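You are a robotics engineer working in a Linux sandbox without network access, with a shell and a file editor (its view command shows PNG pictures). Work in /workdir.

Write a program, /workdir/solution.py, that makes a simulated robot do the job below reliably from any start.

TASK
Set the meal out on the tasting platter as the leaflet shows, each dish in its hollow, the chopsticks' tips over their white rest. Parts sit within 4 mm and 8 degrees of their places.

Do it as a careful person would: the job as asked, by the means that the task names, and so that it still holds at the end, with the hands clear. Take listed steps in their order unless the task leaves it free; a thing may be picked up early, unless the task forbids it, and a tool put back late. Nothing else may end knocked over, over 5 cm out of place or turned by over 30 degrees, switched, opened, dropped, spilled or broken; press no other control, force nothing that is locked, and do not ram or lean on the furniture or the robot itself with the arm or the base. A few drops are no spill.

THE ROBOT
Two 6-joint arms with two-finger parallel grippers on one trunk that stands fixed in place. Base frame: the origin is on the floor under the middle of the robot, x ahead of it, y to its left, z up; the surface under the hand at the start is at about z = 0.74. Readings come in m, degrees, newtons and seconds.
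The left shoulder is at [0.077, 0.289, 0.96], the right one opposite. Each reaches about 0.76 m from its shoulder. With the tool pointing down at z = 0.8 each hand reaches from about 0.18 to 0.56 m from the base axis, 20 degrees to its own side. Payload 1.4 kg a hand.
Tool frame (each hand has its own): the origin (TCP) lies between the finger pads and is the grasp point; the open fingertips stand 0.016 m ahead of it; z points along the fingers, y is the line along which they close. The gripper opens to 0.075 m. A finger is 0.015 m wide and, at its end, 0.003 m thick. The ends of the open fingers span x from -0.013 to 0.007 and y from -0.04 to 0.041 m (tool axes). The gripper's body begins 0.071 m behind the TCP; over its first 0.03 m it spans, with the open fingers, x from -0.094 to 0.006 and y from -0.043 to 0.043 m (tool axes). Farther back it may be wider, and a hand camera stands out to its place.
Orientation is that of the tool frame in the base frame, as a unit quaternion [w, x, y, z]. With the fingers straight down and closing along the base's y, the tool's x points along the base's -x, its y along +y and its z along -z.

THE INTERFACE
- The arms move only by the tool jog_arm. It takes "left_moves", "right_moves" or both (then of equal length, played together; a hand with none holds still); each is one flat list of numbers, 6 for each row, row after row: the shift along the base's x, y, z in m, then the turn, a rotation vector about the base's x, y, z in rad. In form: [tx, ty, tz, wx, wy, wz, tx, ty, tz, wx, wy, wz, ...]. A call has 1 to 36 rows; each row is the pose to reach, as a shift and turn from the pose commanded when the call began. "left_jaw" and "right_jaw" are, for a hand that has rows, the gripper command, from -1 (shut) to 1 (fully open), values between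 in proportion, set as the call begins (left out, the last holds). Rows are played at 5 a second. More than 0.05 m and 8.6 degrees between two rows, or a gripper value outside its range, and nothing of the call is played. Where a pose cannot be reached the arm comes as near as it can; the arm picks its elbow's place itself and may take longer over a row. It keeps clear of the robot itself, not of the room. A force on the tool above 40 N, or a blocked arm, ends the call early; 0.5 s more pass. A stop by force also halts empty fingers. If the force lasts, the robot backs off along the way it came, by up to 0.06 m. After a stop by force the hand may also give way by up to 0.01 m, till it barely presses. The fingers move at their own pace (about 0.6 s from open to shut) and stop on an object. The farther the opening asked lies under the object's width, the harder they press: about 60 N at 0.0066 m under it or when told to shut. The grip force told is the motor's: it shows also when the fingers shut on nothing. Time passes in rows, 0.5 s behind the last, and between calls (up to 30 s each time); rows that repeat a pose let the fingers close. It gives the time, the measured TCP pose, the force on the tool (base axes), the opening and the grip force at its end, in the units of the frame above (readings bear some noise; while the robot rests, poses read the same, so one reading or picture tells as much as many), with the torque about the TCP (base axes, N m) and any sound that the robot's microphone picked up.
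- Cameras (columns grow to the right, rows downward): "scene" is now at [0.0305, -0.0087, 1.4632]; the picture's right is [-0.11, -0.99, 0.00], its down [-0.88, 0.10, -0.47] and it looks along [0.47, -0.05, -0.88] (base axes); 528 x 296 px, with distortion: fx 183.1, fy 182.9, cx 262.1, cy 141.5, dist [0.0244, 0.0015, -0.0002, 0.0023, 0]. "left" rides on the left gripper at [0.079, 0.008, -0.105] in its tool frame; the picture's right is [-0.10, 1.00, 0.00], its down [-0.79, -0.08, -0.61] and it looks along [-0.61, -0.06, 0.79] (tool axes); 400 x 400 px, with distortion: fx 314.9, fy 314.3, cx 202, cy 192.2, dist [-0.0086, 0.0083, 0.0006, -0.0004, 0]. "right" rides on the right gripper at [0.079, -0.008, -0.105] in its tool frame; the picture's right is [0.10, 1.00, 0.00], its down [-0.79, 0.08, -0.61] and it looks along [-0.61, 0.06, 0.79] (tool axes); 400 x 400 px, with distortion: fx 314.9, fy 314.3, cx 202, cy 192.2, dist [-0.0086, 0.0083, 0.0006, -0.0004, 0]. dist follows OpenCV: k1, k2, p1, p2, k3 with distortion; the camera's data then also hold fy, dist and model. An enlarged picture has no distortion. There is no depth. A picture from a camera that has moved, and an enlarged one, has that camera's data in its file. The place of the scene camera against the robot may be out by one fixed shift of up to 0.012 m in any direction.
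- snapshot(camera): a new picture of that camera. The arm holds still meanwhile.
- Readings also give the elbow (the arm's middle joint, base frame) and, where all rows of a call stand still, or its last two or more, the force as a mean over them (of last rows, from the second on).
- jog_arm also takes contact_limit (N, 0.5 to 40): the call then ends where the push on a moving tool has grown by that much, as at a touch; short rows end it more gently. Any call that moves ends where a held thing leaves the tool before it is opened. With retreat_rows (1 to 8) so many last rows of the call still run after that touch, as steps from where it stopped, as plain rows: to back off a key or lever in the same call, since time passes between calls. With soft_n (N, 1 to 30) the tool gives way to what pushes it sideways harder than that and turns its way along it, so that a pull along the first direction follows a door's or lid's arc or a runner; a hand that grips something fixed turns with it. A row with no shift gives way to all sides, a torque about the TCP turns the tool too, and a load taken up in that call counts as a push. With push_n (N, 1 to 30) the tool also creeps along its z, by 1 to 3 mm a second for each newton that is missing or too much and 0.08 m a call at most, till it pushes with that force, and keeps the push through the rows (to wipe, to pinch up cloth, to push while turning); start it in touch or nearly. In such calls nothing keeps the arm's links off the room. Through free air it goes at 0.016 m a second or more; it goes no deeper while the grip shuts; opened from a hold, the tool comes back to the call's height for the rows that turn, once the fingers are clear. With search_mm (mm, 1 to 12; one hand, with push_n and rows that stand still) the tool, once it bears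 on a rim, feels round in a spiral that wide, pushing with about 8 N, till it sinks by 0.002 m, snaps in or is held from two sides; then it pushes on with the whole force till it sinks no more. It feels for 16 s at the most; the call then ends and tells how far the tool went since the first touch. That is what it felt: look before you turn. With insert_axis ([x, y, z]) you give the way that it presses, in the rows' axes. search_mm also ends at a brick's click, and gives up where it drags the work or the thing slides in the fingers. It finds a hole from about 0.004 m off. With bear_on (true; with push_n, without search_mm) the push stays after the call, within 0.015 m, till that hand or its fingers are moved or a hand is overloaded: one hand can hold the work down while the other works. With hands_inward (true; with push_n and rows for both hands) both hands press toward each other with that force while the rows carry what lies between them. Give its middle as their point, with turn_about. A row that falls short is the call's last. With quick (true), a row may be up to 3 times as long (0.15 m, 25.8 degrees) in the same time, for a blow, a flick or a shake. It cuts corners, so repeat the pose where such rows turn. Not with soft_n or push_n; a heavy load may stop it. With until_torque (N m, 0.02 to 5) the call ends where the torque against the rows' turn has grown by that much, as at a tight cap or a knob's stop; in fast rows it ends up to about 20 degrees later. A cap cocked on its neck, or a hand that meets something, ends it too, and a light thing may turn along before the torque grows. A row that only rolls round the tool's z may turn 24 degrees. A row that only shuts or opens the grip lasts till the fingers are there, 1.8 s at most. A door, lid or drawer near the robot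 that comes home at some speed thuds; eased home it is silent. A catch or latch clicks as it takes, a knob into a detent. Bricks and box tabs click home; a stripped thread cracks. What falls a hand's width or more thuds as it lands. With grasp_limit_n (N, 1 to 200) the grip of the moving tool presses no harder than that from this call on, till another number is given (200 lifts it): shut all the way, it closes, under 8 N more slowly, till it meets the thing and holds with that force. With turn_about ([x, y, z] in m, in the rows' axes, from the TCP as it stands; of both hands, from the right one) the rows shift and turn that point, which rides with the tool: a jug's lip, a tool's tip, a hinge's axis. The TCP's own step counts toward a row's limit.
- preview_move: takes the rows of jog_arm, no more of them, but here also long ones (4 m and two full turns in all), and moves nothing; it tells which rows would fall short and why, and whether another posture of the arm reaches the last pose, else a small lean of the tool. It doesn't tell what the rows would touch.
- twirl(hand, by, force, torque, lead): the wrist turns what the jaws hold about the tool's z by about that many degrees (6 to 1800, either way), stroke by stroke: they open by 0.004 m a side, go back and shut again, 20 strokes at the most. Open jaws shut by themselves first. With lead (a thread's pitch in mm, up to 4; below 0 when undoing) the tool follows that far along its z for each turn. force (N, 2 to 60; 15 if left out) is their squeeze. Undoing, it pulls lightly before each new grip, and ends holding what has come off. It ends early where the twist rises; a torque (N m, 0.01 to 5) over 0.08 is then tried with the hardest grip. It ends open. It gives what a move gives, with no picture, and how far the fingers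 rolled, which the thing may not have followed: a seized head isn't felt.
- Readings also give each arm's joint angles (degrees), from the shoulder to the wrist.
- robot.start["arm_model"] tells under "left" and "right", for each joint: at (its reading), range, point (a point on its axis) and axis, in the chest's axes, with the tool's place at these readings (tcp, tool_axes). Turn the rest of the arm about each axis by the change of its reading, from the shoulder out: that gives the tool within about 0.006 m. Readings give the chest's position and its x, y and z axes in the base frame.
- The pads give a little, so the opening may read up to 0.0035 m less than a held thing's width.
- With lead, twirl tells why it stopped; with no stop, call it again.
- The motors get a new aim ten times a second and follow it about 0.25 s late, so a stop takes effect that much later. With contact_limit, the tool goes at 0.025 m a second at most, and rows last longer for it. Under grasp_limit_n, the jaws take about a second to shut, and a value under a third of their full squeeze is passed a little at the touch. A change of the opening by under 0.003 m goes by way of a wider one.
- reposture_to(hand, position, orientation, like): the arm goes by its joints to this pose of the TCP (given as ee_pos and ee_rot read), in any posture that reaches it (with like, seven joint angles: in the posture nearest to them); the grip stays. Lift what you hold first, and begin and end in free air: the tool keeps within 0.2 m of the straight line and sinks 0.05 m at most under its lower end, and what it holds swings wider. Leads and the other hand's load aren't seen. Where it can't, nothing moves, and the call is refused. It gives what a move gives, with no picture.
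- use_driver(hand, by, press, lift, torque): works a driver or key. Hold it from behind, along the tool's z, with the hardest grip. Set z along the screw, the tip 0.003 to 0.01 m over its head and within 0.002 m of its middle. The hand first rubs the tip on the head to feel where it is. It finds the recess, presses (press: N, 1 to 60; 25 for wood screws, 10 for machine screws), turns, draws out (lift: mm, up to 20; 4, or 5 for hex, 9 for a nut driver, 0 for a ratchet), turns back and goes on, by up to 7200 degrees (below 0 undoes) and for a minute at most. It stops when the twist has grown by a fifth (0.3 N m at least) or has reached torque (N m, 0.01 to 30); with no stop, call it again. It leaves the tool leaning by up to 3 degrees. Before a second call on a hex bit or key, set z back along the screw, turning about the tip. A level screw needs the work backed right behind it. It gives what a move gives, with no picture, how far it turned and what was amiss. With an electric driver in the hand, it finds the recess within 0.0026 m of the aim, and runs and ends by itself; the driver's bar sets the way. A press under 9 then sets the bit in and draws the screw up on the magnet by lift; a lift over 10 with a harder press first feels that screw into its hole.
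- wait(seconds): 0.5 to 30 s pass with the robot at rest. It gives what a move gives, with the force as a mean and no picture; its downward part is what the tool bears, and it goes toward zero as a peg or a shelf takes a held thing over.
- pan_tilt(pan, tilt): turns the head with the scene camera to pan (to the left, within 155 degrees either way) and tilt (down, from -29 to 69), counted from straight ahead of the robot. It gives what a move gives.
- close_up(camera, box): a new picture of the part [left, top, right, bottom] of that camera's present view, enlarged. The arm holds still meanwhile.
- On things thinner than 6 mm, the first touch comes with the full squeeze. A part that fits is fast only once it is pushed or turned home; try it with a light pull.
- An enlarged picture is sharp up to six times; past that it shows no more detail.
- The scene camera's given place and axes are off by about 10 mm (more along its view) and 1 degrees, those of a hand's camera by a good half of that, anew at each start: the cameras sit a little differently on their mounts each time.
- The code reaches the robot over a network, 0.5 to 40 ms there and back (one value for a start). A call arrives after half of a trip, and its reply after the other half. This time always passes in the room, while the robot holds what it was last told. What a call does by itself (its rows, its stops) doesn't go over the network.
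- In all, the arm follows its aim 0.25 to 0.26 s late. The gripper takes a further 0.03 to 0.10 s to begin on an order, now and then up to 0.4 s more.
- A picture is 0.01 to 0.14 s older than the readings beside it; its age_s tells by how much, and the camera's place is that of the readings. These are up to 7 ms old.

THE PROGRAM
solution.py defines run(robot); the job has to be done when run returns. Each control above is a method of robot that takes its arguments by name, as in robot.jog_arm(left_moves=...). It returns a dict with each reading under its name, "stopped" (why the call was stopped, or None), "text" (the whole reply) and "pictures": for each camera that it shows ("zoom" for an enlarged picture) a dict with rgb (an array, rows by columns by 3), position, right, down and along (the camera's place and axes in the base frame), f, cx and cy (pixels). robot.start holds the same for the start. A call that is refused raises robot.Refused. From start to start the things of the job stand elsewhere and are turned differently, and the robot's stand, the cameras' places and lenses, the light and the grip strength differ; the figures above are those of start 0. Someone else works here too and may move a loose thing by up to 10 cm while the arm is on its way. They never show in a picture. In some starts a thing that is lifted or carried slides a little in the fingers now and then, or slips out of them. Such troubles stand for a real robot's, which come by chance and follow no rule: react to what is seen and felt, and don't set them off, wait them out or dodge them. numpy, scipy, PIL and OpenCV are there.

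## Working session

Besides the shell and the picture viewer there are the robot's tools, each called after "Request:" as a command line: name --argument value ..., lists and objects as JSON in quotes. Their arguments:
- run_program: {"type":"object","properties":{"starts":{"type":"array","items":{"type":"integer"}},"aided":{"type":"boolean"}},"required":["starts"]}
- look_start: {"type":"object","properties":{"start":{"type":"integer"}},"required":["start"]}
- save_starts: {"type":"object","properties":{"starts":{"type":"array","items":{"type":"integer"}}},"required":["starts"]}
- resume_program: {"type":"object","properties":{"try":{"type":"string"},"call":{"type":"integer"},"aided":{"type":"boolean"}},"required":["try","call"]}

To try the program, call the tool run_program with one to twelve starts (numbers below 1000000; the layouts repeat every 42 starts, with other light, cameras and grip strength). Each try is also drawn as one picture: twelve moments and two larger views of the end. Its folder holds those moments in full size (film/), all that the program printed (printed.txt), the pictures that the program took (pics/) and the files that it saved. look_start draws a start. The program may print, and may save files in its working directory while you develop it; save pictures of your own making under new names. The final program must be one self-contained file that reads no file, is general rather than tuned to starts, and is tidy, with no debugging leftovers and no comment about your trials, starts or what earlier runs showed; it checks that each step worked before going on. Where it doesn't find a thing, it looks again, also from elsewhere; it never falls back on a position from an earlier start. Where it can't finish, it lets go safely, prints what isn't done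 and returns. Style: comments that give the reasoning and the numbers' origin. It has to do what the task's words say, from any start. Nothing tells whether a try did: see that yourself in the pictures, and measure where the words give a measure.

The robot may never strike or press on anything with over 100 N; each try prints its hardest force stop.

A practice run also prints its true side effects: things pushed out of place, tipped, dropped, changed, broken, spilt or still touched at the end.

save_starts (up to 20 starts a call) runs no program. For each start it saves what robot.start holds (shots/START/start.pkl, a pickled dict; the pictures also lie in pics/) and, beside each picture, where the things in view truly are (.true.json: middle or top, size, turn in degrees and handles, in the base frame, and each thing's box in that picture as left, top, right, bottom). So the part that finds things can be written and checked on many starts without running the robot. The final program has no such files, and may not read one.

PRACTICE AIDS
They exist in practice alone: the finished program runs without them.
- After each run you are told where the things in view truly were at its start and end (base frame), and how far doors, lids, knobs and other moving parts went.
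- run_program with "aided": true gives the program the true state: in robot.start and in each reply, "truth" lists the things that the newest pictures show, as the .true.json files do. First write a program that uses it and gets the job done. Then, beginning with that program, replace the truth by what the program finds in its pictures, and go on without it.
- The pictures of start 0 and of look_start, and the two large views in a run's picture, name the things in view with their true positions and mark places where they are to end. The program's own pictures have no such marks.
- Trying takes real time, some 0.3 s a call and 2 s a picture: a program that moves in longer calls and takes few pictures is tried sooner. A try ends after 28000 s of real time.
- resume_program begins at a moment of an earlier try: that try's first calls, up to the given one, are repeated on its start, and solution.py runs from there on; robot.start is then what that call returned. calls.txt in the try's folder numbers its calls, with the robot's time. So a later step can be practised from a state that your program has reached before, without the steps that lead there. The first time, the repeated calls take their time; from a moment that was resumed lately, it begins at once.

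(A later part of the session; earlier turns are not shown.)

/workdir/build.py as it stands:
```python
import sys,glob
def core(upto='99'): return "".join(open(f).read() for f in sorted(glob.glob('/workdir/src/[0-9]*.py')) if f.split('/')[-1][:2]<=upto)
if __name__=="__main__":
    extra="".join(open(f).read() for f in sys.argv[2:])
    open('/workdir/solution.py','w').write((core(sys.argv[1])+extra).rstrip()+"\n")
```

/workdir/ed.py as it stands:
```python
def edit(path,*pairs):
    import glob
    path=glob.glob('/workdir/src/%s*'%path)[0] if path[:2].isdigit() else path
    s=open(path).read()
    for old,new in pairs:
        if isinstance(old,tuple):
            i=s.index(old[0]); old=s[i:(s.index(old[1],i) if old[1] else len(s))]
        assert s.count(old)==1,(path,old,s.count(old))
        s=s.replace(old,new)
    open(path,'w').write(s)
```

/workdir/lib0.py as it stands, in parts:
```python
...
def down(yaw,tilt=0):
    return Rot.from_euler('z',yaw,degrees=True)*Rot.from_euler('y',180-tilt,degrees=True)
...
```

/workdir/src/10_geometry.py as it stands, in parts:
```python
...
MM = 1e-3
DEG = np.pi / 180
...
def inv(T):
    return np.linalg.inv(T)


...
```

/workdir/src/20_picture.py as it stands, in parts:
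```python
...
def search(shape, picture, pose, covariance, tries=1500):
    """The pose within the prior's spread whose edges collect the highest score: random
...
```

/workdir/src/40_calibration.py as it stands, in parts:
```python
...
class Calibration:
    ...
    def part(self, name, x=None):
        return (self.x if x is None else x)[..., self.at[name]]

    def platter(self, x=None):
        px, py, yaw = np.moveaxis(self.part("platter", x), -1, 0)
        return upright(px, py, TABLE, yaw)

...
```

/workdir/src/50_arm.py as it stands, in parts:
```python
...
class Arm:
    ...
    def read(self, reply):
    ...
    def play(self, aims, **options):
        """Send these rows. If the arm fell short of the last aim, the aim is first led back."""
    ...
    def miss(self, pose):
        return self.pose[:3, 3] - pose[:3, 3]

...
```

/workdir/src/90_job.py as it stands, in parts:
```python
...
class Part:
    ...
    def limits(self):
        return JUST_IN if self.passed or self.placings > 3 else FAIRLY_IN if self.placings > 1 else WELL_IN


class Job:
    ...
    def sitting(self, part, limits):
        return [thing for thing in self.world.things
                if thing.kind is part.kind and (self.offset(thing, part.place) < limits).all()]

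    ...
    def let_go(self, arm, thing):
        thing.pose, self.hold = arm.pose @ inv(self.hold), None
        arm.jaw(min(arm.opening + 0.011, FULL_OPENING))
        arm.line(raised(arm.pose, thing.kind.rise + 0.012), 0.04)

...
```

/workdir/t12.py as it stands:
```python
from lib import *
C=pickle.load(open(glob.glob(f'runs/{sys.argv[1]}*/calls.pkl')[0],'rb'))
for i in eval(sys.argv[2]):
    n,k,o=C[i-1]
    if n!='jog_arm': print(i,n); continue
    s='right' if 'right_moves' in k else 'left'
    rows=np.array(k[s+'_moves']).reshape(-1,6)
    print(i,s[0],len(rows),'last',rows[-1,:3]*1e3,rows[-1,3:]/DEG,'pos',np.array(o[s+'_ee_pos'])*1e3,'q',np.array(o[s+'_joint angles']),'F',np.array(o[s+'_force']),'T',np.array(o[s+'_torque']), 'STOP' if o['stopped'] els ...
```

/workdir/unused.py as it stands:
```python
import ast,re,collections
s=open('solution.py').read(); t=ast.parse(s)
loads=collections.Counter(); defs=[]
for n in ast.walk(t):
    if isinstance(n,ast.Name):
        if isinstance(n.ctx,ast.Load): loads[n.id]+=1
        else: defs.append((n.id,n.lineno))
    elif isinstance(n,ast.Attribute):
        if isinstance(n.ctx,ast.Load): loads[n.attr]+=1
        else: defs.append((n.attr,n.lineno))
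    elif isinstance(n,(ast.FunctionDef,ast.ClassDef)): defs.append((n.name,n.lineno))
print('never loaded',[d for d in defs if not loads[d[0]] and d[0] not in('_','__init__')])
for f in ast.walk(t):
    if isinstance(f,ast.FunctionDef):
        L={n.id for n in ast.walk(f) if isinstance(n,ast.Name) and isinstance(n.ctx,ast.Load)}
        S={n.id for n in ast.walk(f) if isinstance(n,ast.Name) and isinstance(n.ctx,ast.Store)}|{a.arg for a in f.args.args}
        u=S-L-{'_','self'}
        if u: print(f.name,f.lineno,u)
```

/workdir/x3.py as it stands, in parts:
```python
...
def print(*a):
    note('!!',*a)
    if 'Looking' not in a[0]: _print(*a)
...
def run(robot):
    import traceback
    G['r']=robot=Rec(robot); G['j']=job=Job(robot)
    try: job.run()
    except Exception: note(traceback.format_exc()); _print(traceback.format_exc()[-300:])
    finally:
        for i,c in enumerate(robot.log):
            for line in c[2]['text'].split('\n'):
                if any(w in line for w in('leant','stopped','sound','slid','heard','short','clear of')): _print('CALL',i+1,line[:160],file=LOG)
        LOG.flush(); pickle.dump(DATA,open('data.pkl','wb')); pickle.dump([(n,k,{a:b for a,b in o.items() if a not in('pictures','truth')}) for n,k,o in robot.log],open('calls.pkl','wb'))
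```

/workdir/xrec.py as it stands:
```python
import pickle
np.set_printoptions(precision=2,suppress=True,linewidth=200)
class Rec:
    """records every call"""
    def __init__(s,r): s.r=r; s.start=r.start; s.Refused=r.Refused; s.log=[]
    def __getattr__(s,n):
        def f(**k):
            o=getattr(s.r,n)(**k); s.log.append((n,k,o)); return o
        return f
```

Request:
resume_program --try "032_start41" --call 148 --aided false

```text
start 41: the program ran to its end; ended at 381 s after 72 calls; force stops 0; side effects: none; picture: runs/039_start41/film.png
truly, at the start (base frame, m): tasting platter middle [0.415, 0.048, 0.76], turned -89.0 degrees; nori sushi piece middle [0.466, 0.306, 0.756], turned 122.0 degrees; cucumber sushi piece middle [0.22, 0.345, 0.752], turned -31.0 degrees; sesame sushi piece middle [0.687, 0.386, 0.752], turned -38.0 degrees; sesame sushi piece middle [0.462, 0.404, 0.756], turned 132.0 degrees; nori sushi piece middle [0.563, 0.371, 0.752], turned -157.0 degrees; cucumber sushi piece middle [0.226, 0.495, 0.752], turned -50.0 degrees; lasagne square middle [0.46, -0.306, 0.762], turned -36.0 degrees; peanut sauce pot middle [0.248, -0.396, 0.756], turned -61.0 degrees; mint summer roll middle [0.594, -0.238, 0.758], turned -123.0 degrees; small cookie sandwich middle [0.349, -0.305, 0.761], turned -29.0 degrees; chopstick rest middle [0.221, -0.218, 0.751], turned 171.0 degrees; red chopstick middle [0.227, 0.076, 0.761], turned -93.0 degrees; red chopstick middle [0.251, 0.075, 0.761], turned -93.0 degrees; sushi tray middle [0.4, 0.36, 0.745], turned -90.0 degrees; takeaway tray middle [0.4, -0.275, 0.745], turned -90.0 degrees
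truly, at the end (base frame, m): tasting platter middle [0.415, 0.048, 0.76], turned -89.0 degrees; nori sushi piece middle [0.466, 0.306, 0.756], turned 122.0 degrees; cucumber sushi piece middle [0.22, 0.345, 0.752], turned -31.0 degrees; sesame sushi piece middle [0.687, 0.386, 0.752], turned -38.0 degrees; sesame sushi piece middle [0.462, 0.404, 0.756], turned 132.0 degrees; nori sushi piece middle [0.563, 0.371, 0.752], turned -157.0 degrees; cucumber sushi piece middle [0.226, 0.495, 0.752], turned -50.0 degrees; lasagne square middle [0.48, 0.174, 0.777], turned 91.0 degrees; peanut sauce pot middle [0.481, 0.099, 0.774], turned 79.0 degrees; mint summer roll middle [0.594, -0.238, 0.758], turned -123.0 degrees; small cookie sandwich middle [0.485, -0.082, 0.776], turned 2.0 degrees; chopstick rest middle [0.221, -0.218, 0.751], turned 171.0 degrees; red chopstick middle [0.227, 0.076, 0.761], turned -93.0 degrees; red chopstick middle [0.251, 0.075, 0.761], turned -93.0 degrees; takeaway tray middle [0.4, -0.275, 0.745], turned -90.0 degrees; sushi tray middle [0.4, 0.36, 0.745], turned -90.0 degrees
plain [-3.3  3.5 -9.1]
took 1.3000000000000114
anchored 0 [ 0.2  0.3 -0.4]
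took 1.3000000000000114
anchored 0.004 [-0.1  0.6 -0.3]
took 1.3000000000000114
anchored -0.004 [ 0.1  0.4 -0.4]
took 1.2999999999999545
anchored 0.02 [-0.1  0.5 -0.6]
left [-0.4 -0.3 -0.8]
left after right anchored [-0.1 -0.3 -0.6]
swing px [-7  9] [0 0] q [61.7 40.3 64.6] F [-9.4 -2.  -1.7]
lift px [0 0] [0 0] q [58.4 34.  72.2] F [ 2.2 -0.2 -2. ]
in px [ 2 -2] [0 0] q [48.1 64.5 53.1] F [ 3.6 -0.1 -0.3]
out px [0 0] [0 0] q [61.3 40.5 64.3] F [-8.7 -0.3 -1.5]
```

```bash
cd /workdir; python3 - <<'E'
import re,glob,numpy as np
n=0
for f in sorted(glob.glob('runs/0[123]*/log.txt')):
    if int(f[5:8])<18: continue
    L=open(f).read().split('\n')
    for i,l in enumerate(L):
        m=re.search(r'down \[(.*?)\]',l)
        if m:
            v=np.array(m.group(1).split(),float); n+=1
            if np.hypot(*v[:2])>2.4 or v[2]>2.1:
                what=[x for x in L[:i] if '---' in x][-1]; nxt=[x for x in L[i:i+4] if '=>' in x]
                print(f[5:17],what[4:22],v,nxt[0][8:] if nxt else '')
print(n)
E
```

```text
018_start9/l --- cucumber sushi [ 4.6 -2.5  2. ]  seen [0.2 213.3 -0.0] 0d true [1.0 215.6 -0.5] tilt 0
019_start4/l --- nori sushi [70 [ 2.  -1.7  1.7]  seen [-59.1 9.8 3.0] 0d true [-61.4 10.3 4.5] tilt 0
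019_start5/l --- summer roll [6 [3.4 0.5 2.1]  seen [2.0 2.2 -0.0] 1d true [3.8 1.5 0.0] tilt 0
019_start6/l --- white rest [23 [1.3 1.4 2.7]  seen [5.6 45.9 3.0] 62d true [4.9 46.9 5.0] tilt 0
020_start14/ -- lasagne [36.3 - [ 3.2  1.6 -1.4]  seen [-1.7 0.2 -0.1] 1d true [-1.0 0.6 0.0] tilt 0
020_start16/ -- lasagne [32.8 - [1.4 1.9 4.8]  seen [0.4 -2.1 -0.0] 3d true [-0.3 -1.3 0.0] tilt 0Traceback (most recent call last):
  File "<stdin>", line 11, in <module>
IndexError: list index out of range
```

```bash
cd /workdir; cat > /tmp/e3.py <<'E'
from ed import edit
edit('50',
("""        stopped = self.play(np.concatenate([aims, aims[-1:]]), **options)
""","""        stretched = trail[:, 2].min() < 55 * DEG and np.ptp(trail, axis=0).max() > 6 * DEG
        stopped = self.play(np.array([*aims, *[aims[-1]] * (6 if stretched else 1)]), **options)
"""),
("""        all start together and end on the path; a joint with next to no way to go is left alone.\"\"\"""",
"""        all start together and end on the path; a joint with next to no way to go is left alone.
        A stretched arm comes to rest later than its readings say, and gets a second for that.\"\"\""""))
edit('90',
("""        self.tries, self.placings, self.passed = 0, 0, False
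""","""        self.tries, self.placings, self.passed = 0, 0, False
        self.suspect = False              # it was let go before the hand was quite at its place
"""),
("""                part.passed = bool(self.sitting(part, part.limits()))
""","""                # From above, a thing that leans on its hollow's rim may look as if it sat in it.
                part.passed = bool(self.sitting(part, part.limits())) and not (part.suspect and part.placings < 3)
"""),
("""        \"\"\"Set the held thing down. The place is given on the platter, whose pose each picture corrects.\"\"\"""",
"""        \"\"\"Set the held thing down, and tell whether it got fully to its place. That is given on the
        platter, whose pose each picture corrects.\"\"\""""),
("""                if last or np.linalg.norm(miss()[:2]) < 2.2 * MM and miss()[2] < 2.0 * MM:
                    return self.let_go(arm, thing)
""","""                there = np.linalg.norm(miss()[:2]) < 2.2 * MM and miss()[2] < 2.0 * MM
                if there or last:
                    self.let_go(arm, thing)
                    return there
"""),
("""            self.put(arm, thing, inv(self.cal.platter()) @ spot if relayed else part.place)
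""","""            part.suspect = not self.put(arm, thing, inv(self.cal.platter()) @ spot if relayed else part.place)
"""),
("""                return self.put(arm, thing, inv(self.cal.platter()) @ origin)
""","""                self.put(arm, thing, inv(self.cal.platter()) @ origin)
                return
"""))
E
PYTHONPATH=. python3 /tmp/e3.py; python3 - <<'E'
s=open('/workdir/x3.py').read()
s=s.replace("pickle.dump(DATA,open('data.pkl','wb'));","[d.pop('data') for d in DATA if d['tag']=='pano'][:0]; pickle.dump(DATA,open('data.pkl','wb'));") if 0 else s
open('/workdir/x3.py','w').write(s)
E
python3 build.py 90 xrec.py x3.py; cat sc.py; cat us.py
```

```text
"""summary of aided runs: python3 sc.py 018"""
from lib import *
import re
def score(pl,things):
    """pl=(x,y,yaw); things=[(kind,x,y,z,yaw,tilt)]"""
    P=upright(pl[0],pl[1],TABLE,pl[2]*DEG); best=None
    for dy in np.arange(-.5,.51,.1):
        Q=P@turn('z',dy*DEG); out=[]
        for k,place in PLACES:
            g=(Q@place@k.middle)[:3]; c=[t for t in things if t[0] is k]
            if not c: out.append((k.name,99,0,0)); continue
            t=min(c,key=lambda t:np.linalg.norm(t[1:4]-g)); a=0 if k.round else abs(wrap(t[4]*DEG-yaw_of(Q),2*np.pi/len(k.turns)))/DEG
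            out.append((k.name,np.linalg.norm(t[1:4]-g)*1e3,a,0 if k is STICK and t[5]>30 else t[5]))
        e=sum(min(o[1],4)**2 for o in out)
        if best is None or e<best[0]: best=e,out
    return best[1]
def brief(out):
    w=sorted(out,key=lambda o:-o[1]); ok=all(o[1]<=4 and o[2]<=8 and o[3]<=8 for o in out)
    return ('OK  ' if ok else 'FAIL')+' '+' '.join('%s %.1f'%(o[0][:5],o[1]) for o in w[:3])+' turn %.0f tilt %.0f'%(max(o[2] for o in out),max(o[3] for o in out))
if __name__=='__main__':
  for d in sorted(glob.glob(f'runs/{sys.argv[1]}*'),key=lambda d:int(d.split('start')[1])):
    L=open(d+'/log.txt').read(); D=pickle.load(open(d+'/data.pkl','rb')); T=[x for x in D if x['tag']=='pano'][-1]['truth']; s=''
    if T:
        pl=[t for t in T if t['name']=='tasting platter'][0]
        s=brief(score((*pl['centre'][:2],pl['yaw']),[(kind_of(t),*t['centre'],t['yaw'],t['tilt']) for t in T if kind_of(t)]))
    print(d[5:],s,'| moves',L.count(' --- '),'relay',L.count('RELAY'),'round',L.count(' round'),'astray',L.count('astray'))
    for l in L.split('\n'):
        m=re.search(r'seen \[(.*?)\].*true \[(.*?)\] tilt (\d+)',l)
        if m:
            a,b=(np.array(x.split(),float) for x in m.groups()[:2])
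            if np.linalg.norm(b)<15 and (np.linalg.norm(b)>2.8 or np.linalg.norm(a-b)>2.2 or int(m[3])>3): print('     ',name,l[:90])
        if ' --- ' in l: name=l.split()[2]
        if '!!' in l and 'set out' not in l or 'MISSING' in l or 'Traceback' in l or 'Error' in l or l.startswith('CALL'): print('     ',l[:130])
"""score of unaided runs from pasted end positions: start | platter x y yaw | thing x y z [yaw] ... (mm)"""
from sc import *
K={'n':SUSHI['nori'],'c':SUSHI['cucumber'],'s':SUSHI['sesame'],'L':LASAGNE,'P':POT,'R':ROLL,'K':COOKIE,'W':REST,'S':STICK}
Z={'n':771,'c':771,'s':771,'L':777,'P':774,'R':777,'K':776,'W':770,'S':780}
for line in sys.stdin:
    if not line.strip(): continue
    st,pl,*th=[p.split() for p in line.split(',')]; pl=np.array(pl,float)*(1e-3,1e-3,1)
    print(st[0],brief(score(pl,[(K[t[0]],float(t[1])/1e3,float(t[2])/1e3,Z[t[0]]/1e3,float(t[3]) if len(t)>3 else 0,0) for t in th])))
```

Request:
run_program --starts '[41,83,25]' --aided true

```text
start 41: the program ran to its end; ended at 1775 s after 1270 calls; force stops 0; side effects: none; picture: runs/040_start41/film.png
truly, at the start (base frame, m): tasting platter middle [0.415, 0.048, 0.76], turned -89.0 degrees; nori sushi piece middle [0.466, 0.306, 0.756], turned 122.0 degrees; cucumber sushi piece middle [0.22, 0.345, 0.752], turned -31.0 degrees; sesame sushi piece middle [0.687, 0.386, 0.752], turned -38.0 degrees; sesame sushi piece middle [0.462, 0.404, 0.756], turned 132.0 degrees; nori sushi piece middle [0.563, 0.371, 0.752], turned -157.0 degrees; cucumber sushi piece middle [0.226, 0.495, 0.752], turned -50.0 degrees; lasagne square middle [0.46, -0.306, 0.762], turned -36.0 degrees; peanut sauce pot middle [0.248, -0.396, 0.756], turned -61.0 degrees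; mint summer roll middle [0.594, -0.238, 0.758], turned -123.0 degrees; small cookie sandwich middle [0.349, -0.305, 0.761], turned -29.0 degrees; chopstick rest middle [0.221, -0.218, 0.751], turned 171.0 degrees; red chopstick middle [0.227, 0.076, 0.761], turned -93.0 degrees; red chopstick middle [0.251, 0.075, 0.761], turned -93.0 degrees; sushi tray middle [0.4, 0.36, 0.745], turned -90.0 degrees; takeaway tray middle [0.4, -0.275, 0.745], turned -90.0 degrees
truly, at the end (base frame, m): tasting platter middle [0.415, 0.048, 0.76], turned -89.0 degrees; nori sushi piece middle [0.391, 0.183, 0.771], turned -178.0 degrees; cucumber sushi piece middle [0.394, -0.088, 0.771], turned 161.0 degrees; sesame sushi piece middle [0.394, 0.02, 0.771], turned -82.0 degrees; sesame sushi piece middle [0.392, 0.076, 0.771], turned 72.0 degrees; nori sushi piece middle [0.396, -0.034, 0.771], turned 145.0 degrees; cucumber sushi piece middle [0.391, 0.131, 0.771], turned -108.0 degrees; lasagne square middle [0.479, 0.175, 0.777], turned 90.0 degrees; peanut sauce pot middle [0.48, 0.098, 0.774], turned 21.0 degrees; mint summer roll middle [0.481, 0.014, 0.777], turned -89.0 degrees; small cookie sandwich middle [0.482, -0.084, 0.776], turned 28.0 degrees; chopstick rest middle [0.329, 0.086, 0.77], turned -89.0 degrees; red chopstick middle [0.341, 0.048, 0.78], turned -89.0 degrees; red chopstick middle [0.317, 0.047, 0.78], turned -90.0 degrees; sushi tray middle [0.4, 0.36, 0.745], turned -90.0 degrees; takeaway tray middle [0.4, -0.275, 0.745], turned -90.0 degrees
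The meal is set out.

start 83: the program ran to its end; ended at 1618 s after 1156 calls; force stops 0; side effects: none; picture: runs/040_start83/film.png
truly, at the start (base frame, m): tasting platter middle [0.415, 0.048, 0.76], turned -89.0 degrees; nori sushi piece middle [0.466, 0.306, 0.756], turned 122.0 degrees; cucumber sushi piece middle [0.22, 0.345, 0.752], turned -31.0 degrees; sesame sushi piece middle [0.687, 0.386, 0.752], turned -38.0 degrees; sesame sushi piece middle [0.462, 0.404, 0.756], turned 132.0 degrees; nori sushi piece middle [0.563, 0.371, 0.752], turned -157.0 degrees; cucumber sushi piece middle [0.226, 0.495, 0.752], turned -50.0 degrees; lasagne square middle [0.46, -0.306, 0.762], turned -36.0 degrees; peanut sauce pot middle [0.248, -0.396, 0.756], turned -61.0 degrees; mint summer roll middle [0.594, -0.238, 0.758], turned -123.0 degrees; small cookie sandwich middle [0.349, -0.305, 0.761], turned -29.0 degrees; chopstick rest middle [0.221, -0.218, 0.751], turned 171.0 degrees; red chopstick middle [0.227, 0.076, 0.761], turned -93.0 degrees; red chopstick middle [0.251, 0.075, 0.761], turned -93.0 degrees; sushi tray middle [0.4, 0.36, 0.745], turned -90.0 degrees; chopstick holder middle [0.239, 0.061, 0.751], turned -93.0 degrees
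truly, at the end (base frame, m): tasting platter middle [0.415, 0.048, 0.76], turned -89.0 degrees; nori sushi piece middle [0.39, 0.183, 0.771], turned -178.0 degrees; cucumber sushi piece middle [0.396, -0.087, 0.771], turned 57.0 degrees; sesame sushi piece middle [0.395, 0.021, 0.771], turned -67.0 degrees; sesame sushi piece middle [0.392, 0.075, 0.771], turned 29.0 degrees; nori sushi piece middle [0.396, -0.033, 0.771], turned 85.0 degrees; cucumber sushi piece middle [0.391, 0.129, 0.771], turned 173.0 degrees; lasagne square middle [0.479, 0.174, 0.777], turned 180.0 degrees; peanut sauce pot middle [0.48, 0.098, 0.774], turned 74.0 degrees; mint summer roll middle [0.481, 0.015, 0.777], turned -89.0 degrees; small cookie sandwich middle [0.484, -0.083, 0.776], turned 3.0 degrees; chopstick rest middle [0.328, 0.086, 0.77], turned -89.0 degrees; red chopstick middle [0.341, 0.049, 0.78], turned -90.0 degrees; red chopstick middle [0.316, 0.046, 0.78], turned -89.0 degrees; sushi tray middle [0.4, 0.36, 0.745], turned -90.0 degrees; takeaway tray middle [0.4, -0.275, 0.745], turned -90.0 degrees
The meal is set out.

start 25: the program ran to its end; ended at 1654 s after 1186 calls; force stops 0; side effects: none; picture: runs/040_start25/film.png
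truly, at the start (base frame, m): tasting platter middle [0.532, 0.064, 0.76], turned -89.0 degrees; nori sushi piece middle [0.489, 0.529, 0.752], turned -10.0 degrees; sesame sushi piece middle [0.544, 0.334, 0.756], turned -142.0 degrees; sesame sushi piece middle [0.419, 0.306, 0.756], turned -120.0 degrees; nori sushi piece middle [0.657, 0.333, 0.752], turned 149.0 degrees; cucumber sushi piece middle [0.314, 0.355, 0.752], turned 27.0 degrees; peanut sauce pot middle [0.466, -0.318, 0.76], turned -82.0 degrees; mint summer roll middle [0.527, -0.228, 0.762], turned 90.0 degrees; small cookie sandwich middle [0.399, -0.442, 0.757], turned 107.0 degrees; chopstick rest middle [0.337, -0.191, 0.751], turned -41.0 degrees; red chopstick middle [0.308, 0.101, 0.761], turned -78.0 degrees; red chopstick middle [0.332, 0.106, 0.761], turned -78.0 degrees; chopstick holder middle [0.323, 0.089, 0.751], turned -78.0 degrees; sushi tray middle [0.5, 0.36, 0.745], turned -90.0 degrees; takeaway tray middle [0.5, -0.275, 0.745], turned -90.0 degrees
truly, at the end (base frame, m): tasting platter middle [0.532, 0.064, 0.76], turned -89.0 degrees; nori sushi piece middle [0.506, 0.199, 0.771], turned 50.0 degrees; cucumber sushi piece middle [0.514, -0.07, 0.771], turned -40.0 degrees; sesame sushi piece middle [0.508, 0.091, 0.771], turned -170.0 degrees; sesame sushi piece middle [0.51, 0.038, 0.771], turned -87.0 degrees; nori sushi piece middle [0.513, -0.016, 0.771], turned 121.0 degrees; cucumber sushi piece middle [0.509, 0.145, 0.771], turned -14.0 degrees; lasagne square middle [0.594, 0.191, 0.777], turned 0.0 degrees; peanut sauce pot middle [0.598, 0.114, 0.774], turned -66.0 degrees; mint summer roll middle [0.6, 0.03, 0.777], turned 90.0 degrees; small cookie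 sandwich middle [0.602, -0.067, 0.776], turned 153.0 degrees; chopstick rest middle [0.446, 0.102, 0.77], turned -88.0 degrees; red chopstick middle [0.435, 0.064, 0.78], turned -90.0 degrees; red chopstick middle [0.46, 0.062, 0.78], turned -89.0 degrees; sushi tray middle [0.5, 0.36, 0.745], turned -90.0 degrees
The meal is set out.
```

```bash
cd /workdir; python3 sc.py 040 | cut -c1-150 | head -40; grep -n -A3 "Job,'put'" x3.py
```

```text
040_start25 OK   chops 2.6 sesam 1.8 sesam 1.8 turn 2 tilt 0 | moves 41 relay 2 round 0 astray 0
      sauce 114   => seen [-1.6 0.2 0.0] 0d true [0.6 0.1 -0.5] tilt 0
      sauce 168   => seen [-2.6 0.2 0.0] 0d true [-0.4 0.1 -0.5] tilt 0
      nori 490   => seen [0.4 -1.2 0.0] 0d true [2.0 0.3 -0.5] tilt 0
      chopstick 1057   => seen [-1.8 2.5 -0.2] 0d true [-0.6 3.2 0.0] tilt 0
      chopstick 1107   => seen [-0.9 3.0 -0.2] 1d true [0.4 3.2 0.0] tilt 0
040_start41 OK   cucum 2.9 cucum 1.9 nori  1.8 turn 1 tilt 0 | moves 45 relay 4 round 0 astray 0
      86 !! Looking again: the sauce pot cannot be put down as it is held
      617 !! Looking again: the cucumber sushi is not where it was
      cucumber 705   => seen [-0.4 1.4 0.0] 0d true [-0.7 2.8 -0.5] tilt 0
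      715 !! Looking again: the left arm was stopped: stopped in row 6 (left hand): the held thing left the tool; the commanded pose is 
      978 !! Looking again: the right arm was stopped: stopped in row 6 (right hand): the held thing left the tool; the commanded pose i
      chopstick 1167   => seen [-1.3 2.9 -0.0] 1d true [-1.5 3.0 0.0] tilt 0
      CALL 714 stopped in row 6 (left hand): the held thing left the tool; the commanded pose is now the measured one
      CALL 976 stopped in row 6 (right hand): the held thing left the tool; the commanded pose is now the measured one
040_start83 OK   chops 2.7 summe 1.8 chops 1.5 turn 1 tilt 0 | moves 41 relay 1 round 0 astray 0
      summer 349   => seen [-2.6 0.2 -0.0] 1d true [-2.8 0.5 0.0] tilt 0
      797 !! Looking again: the fingers do not get down beside the sesame sushi
69:@wrapm(Job,'put')
70-def _(old,s,arm,thing,place):
71-    if not any(place is p for _,p in PLACES): note(' RELAY/BACK',(s.cal.platter()@place)[:3,3]*100)
72-    G['place']=place; old(s,arm,thing,place)
```

```bash
cd /workdir; sed -i "s/G\['place'\]=place; old(s,arm,thing,place)/G['place']=place; return old(s,arm,thing,place)/" x3.py; grep -B12 "^86 !!" runs/040_start41/log.txt | cut -c1-120; grep -B6 -A5 "^617 !!" runs/040_start41/log.txt | cut -c1-120; grep -B6 -A5 "^797 !!" runs/040_start83/log.txt | cut -c1-120; python3 t12.py 040_start83 'range(786,798)' | sed 's/  */ /g' | cut -c1-170; python3 build.py 90; python3 unused.py; awk 'length>120' solution.py; md5sum solution.py
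```

```text
61 survey chopst [24.9 -1.0 0.0] 0
61 --- sauce pot [23.4 -39.4] 2.98 right tilt 20
64  loc 0.88 [2.6 -0.5 0.2]
66  loc 0.85 [3.6 -2.1 -0.2]
71  held 0.74 0.75 d [-0.4 0.3 -0.3] e [4.1 -2.4 -0.9] 0 
76  held 0.83 0.85 d [-0.2 0.1 -0.1] e [-0.2 -1.4 -0.6] 0 
76  back_off open 53.70 [45.8 9.3 79.7]
77  RELAY/BACK [23.4 -39.4 74.0]
82  held 0.63 0.74 d [1.8 -0.0 4.5] e [1.4 -6.0 1.1] 4 SLID
84  down [-0.6 -1.4 0.2] F 6.30 tilt 20
86 !! Looking again: the sauce pot cannot be put down as it is held
611 survey chopst [25.0 -1.1 -0.0] 0
611   => seen [1.1 -1.3 0.0] 0d true [1.1 -0.9 -0.5] tilt 0
611 --- cucumber sushi [21.1 49.4] 0.07 left tilt 0
614  loc 0.92 [-0.8 -1.8 0.5]
616  loc 0.09 [32.2 -38.8 0.5]
616  back_off open 54.00 [21.0 49.4 78.7]
617 !! Looking again: the cucumber sushi is not where it was
628 survey chopst [25.0 -1.1 -0.0] 0
628 --- cucumber sushi [17.7 53.1] 0.09 left tilt 0
631  loc 0.96 [-1.3 -2.1 0.2]
633  loc 0.95 [-1.3 -1.6 -0.5]
638  held 0.95 0.98 d [0.2 -0.4 0.2] e [-1.2 -2.3 -1.7] 0 
775  down [-0.5 0.1 0.1] F 3.40 tilt 0
786   => seen [-0.1 0.5 -0.0] 0d true [-0.7 0.6 -0.5] tilt 0
786 --- sesame sushi [67.1 38.8] 2.52 left tilt 35
790  loc 0.84 [-4.5 0.7 -0.7]
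792  loc 0.78 [-3.3 0.3 -1.0]
796  back_off open 53.30 [66.9 38.9 77.1]
797 !! Looking again: the fingers do not get down beside the sesame sushi
808 --- sesame sushi [67.1 38.8] 4.05 left tilt 44
811  loc 0.78 [-4.1 0.6 -0.9]
815  loc 0.85 [-3.3 0.1 -1.3]
820  held 0.78 0.78 d [-0.6 0.2 -0.4] e [-2.4 0.1 -1.3] 1 
824  held 0.82 0.84 d [-0.7 0.0 -0.4] e [-0.3 -0.7 -0.2] 2 
786 close_up
787 l 2 last [ 0.86 -1.39 -2.81] [-0.66 0.28 -0.86] pos [ 232.3 447.2 1012.7] q [-41.4 -10.9 0. 106.1 72.8 88.9 0.7] F [ 0.2 -0.2 0.2] T [0. 0. 0.01] 
788 l 26 last [398.27 -66.81 -22.03] [ 9.54 -25.38 -42.53] pos [629.9 382.5 994.2] q [-9.8 50.5 0. 34.3 57.2 82.3 -8.3] F [3. 0.9 2.4] T [-0.06 0.01 0.09] 
789 l 24 last [ 19.31 11.6 -159.61] [0.31 0.27 0.78] pos [651.6 390.2 841.4] q [-10.2 55.8 0. 59.8 26.5 82.3 -8.4] F [-1.2 -0.8 1.4] T [0. 0.05 0.05] 
790 snapshot
791 l 12 last [ 30.16 0.58 -37.89] [-1.8 -0.53 0.47] pos [681. 393.1 799. ] q [-10.2 67.9 0. 46.3 27.2 81.6 -7.5] F [-7.8 -2.4 -0.1] T [ 0.03 -0.04 0. ] 
792 snapshot
793 l 5 last [ 3.03 0.18 -14.39] [-0.22 -0.1 0.03] pos [682.8 392.1 784.6] q [-10.2 70.2 0. 45.1 26.5 81.3 -7.2] F [-9. -1.2 0.8] T [ 0.01 -0.04 0.01] 
794 l 3 last [ 0.71 3.18 -4.9 ] [ 1.16 -0.11 -0.1 ] pos [684.9 393.8 781.3] q [-10.3 71. 0. 44.4 26.1 81.4 -7.6] F [-9. -2.2 -0.1] T [-0.07 -0.03 0.01] 
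795 l 2 last [-0.64 -0.47 10.53] [-0.33 -0.3 0.58] pos [680.6 393.1 775.4] q [-10.3 71. 0. 45.1 26.3 81.4 -7.5] F [10.1 2.3 -1.4] T [ 0.03 0.04 -0.06] 
796 l 3 last [4.79 1.13 6.84] [ 0.39 -1.06 -0.23] pos [685.8 394.3 785.8] q [-10.3 70.8 0. 43.7 26.9 81.5 -7.5] F [-1.7 -0.6 0.7] T [-0.04 -0.02 -0.08] 
797 l 14 last [ 1.42 -1.8 51.09] [-0.27 -0.44 -0.29] pos [687.6 394.3 830.9] q [-10.3 69. 0. 36.9 35.4 81.5 -7.5] F [-3.2 -1. -1.2] T [ 0.03 -0.03 0. ] 
never loaded [('OUTLINE', 402)]
score 932 {'kind'}
score 950 {'kind'}
b085209440ab6766954fcab947803326  solution.py
```

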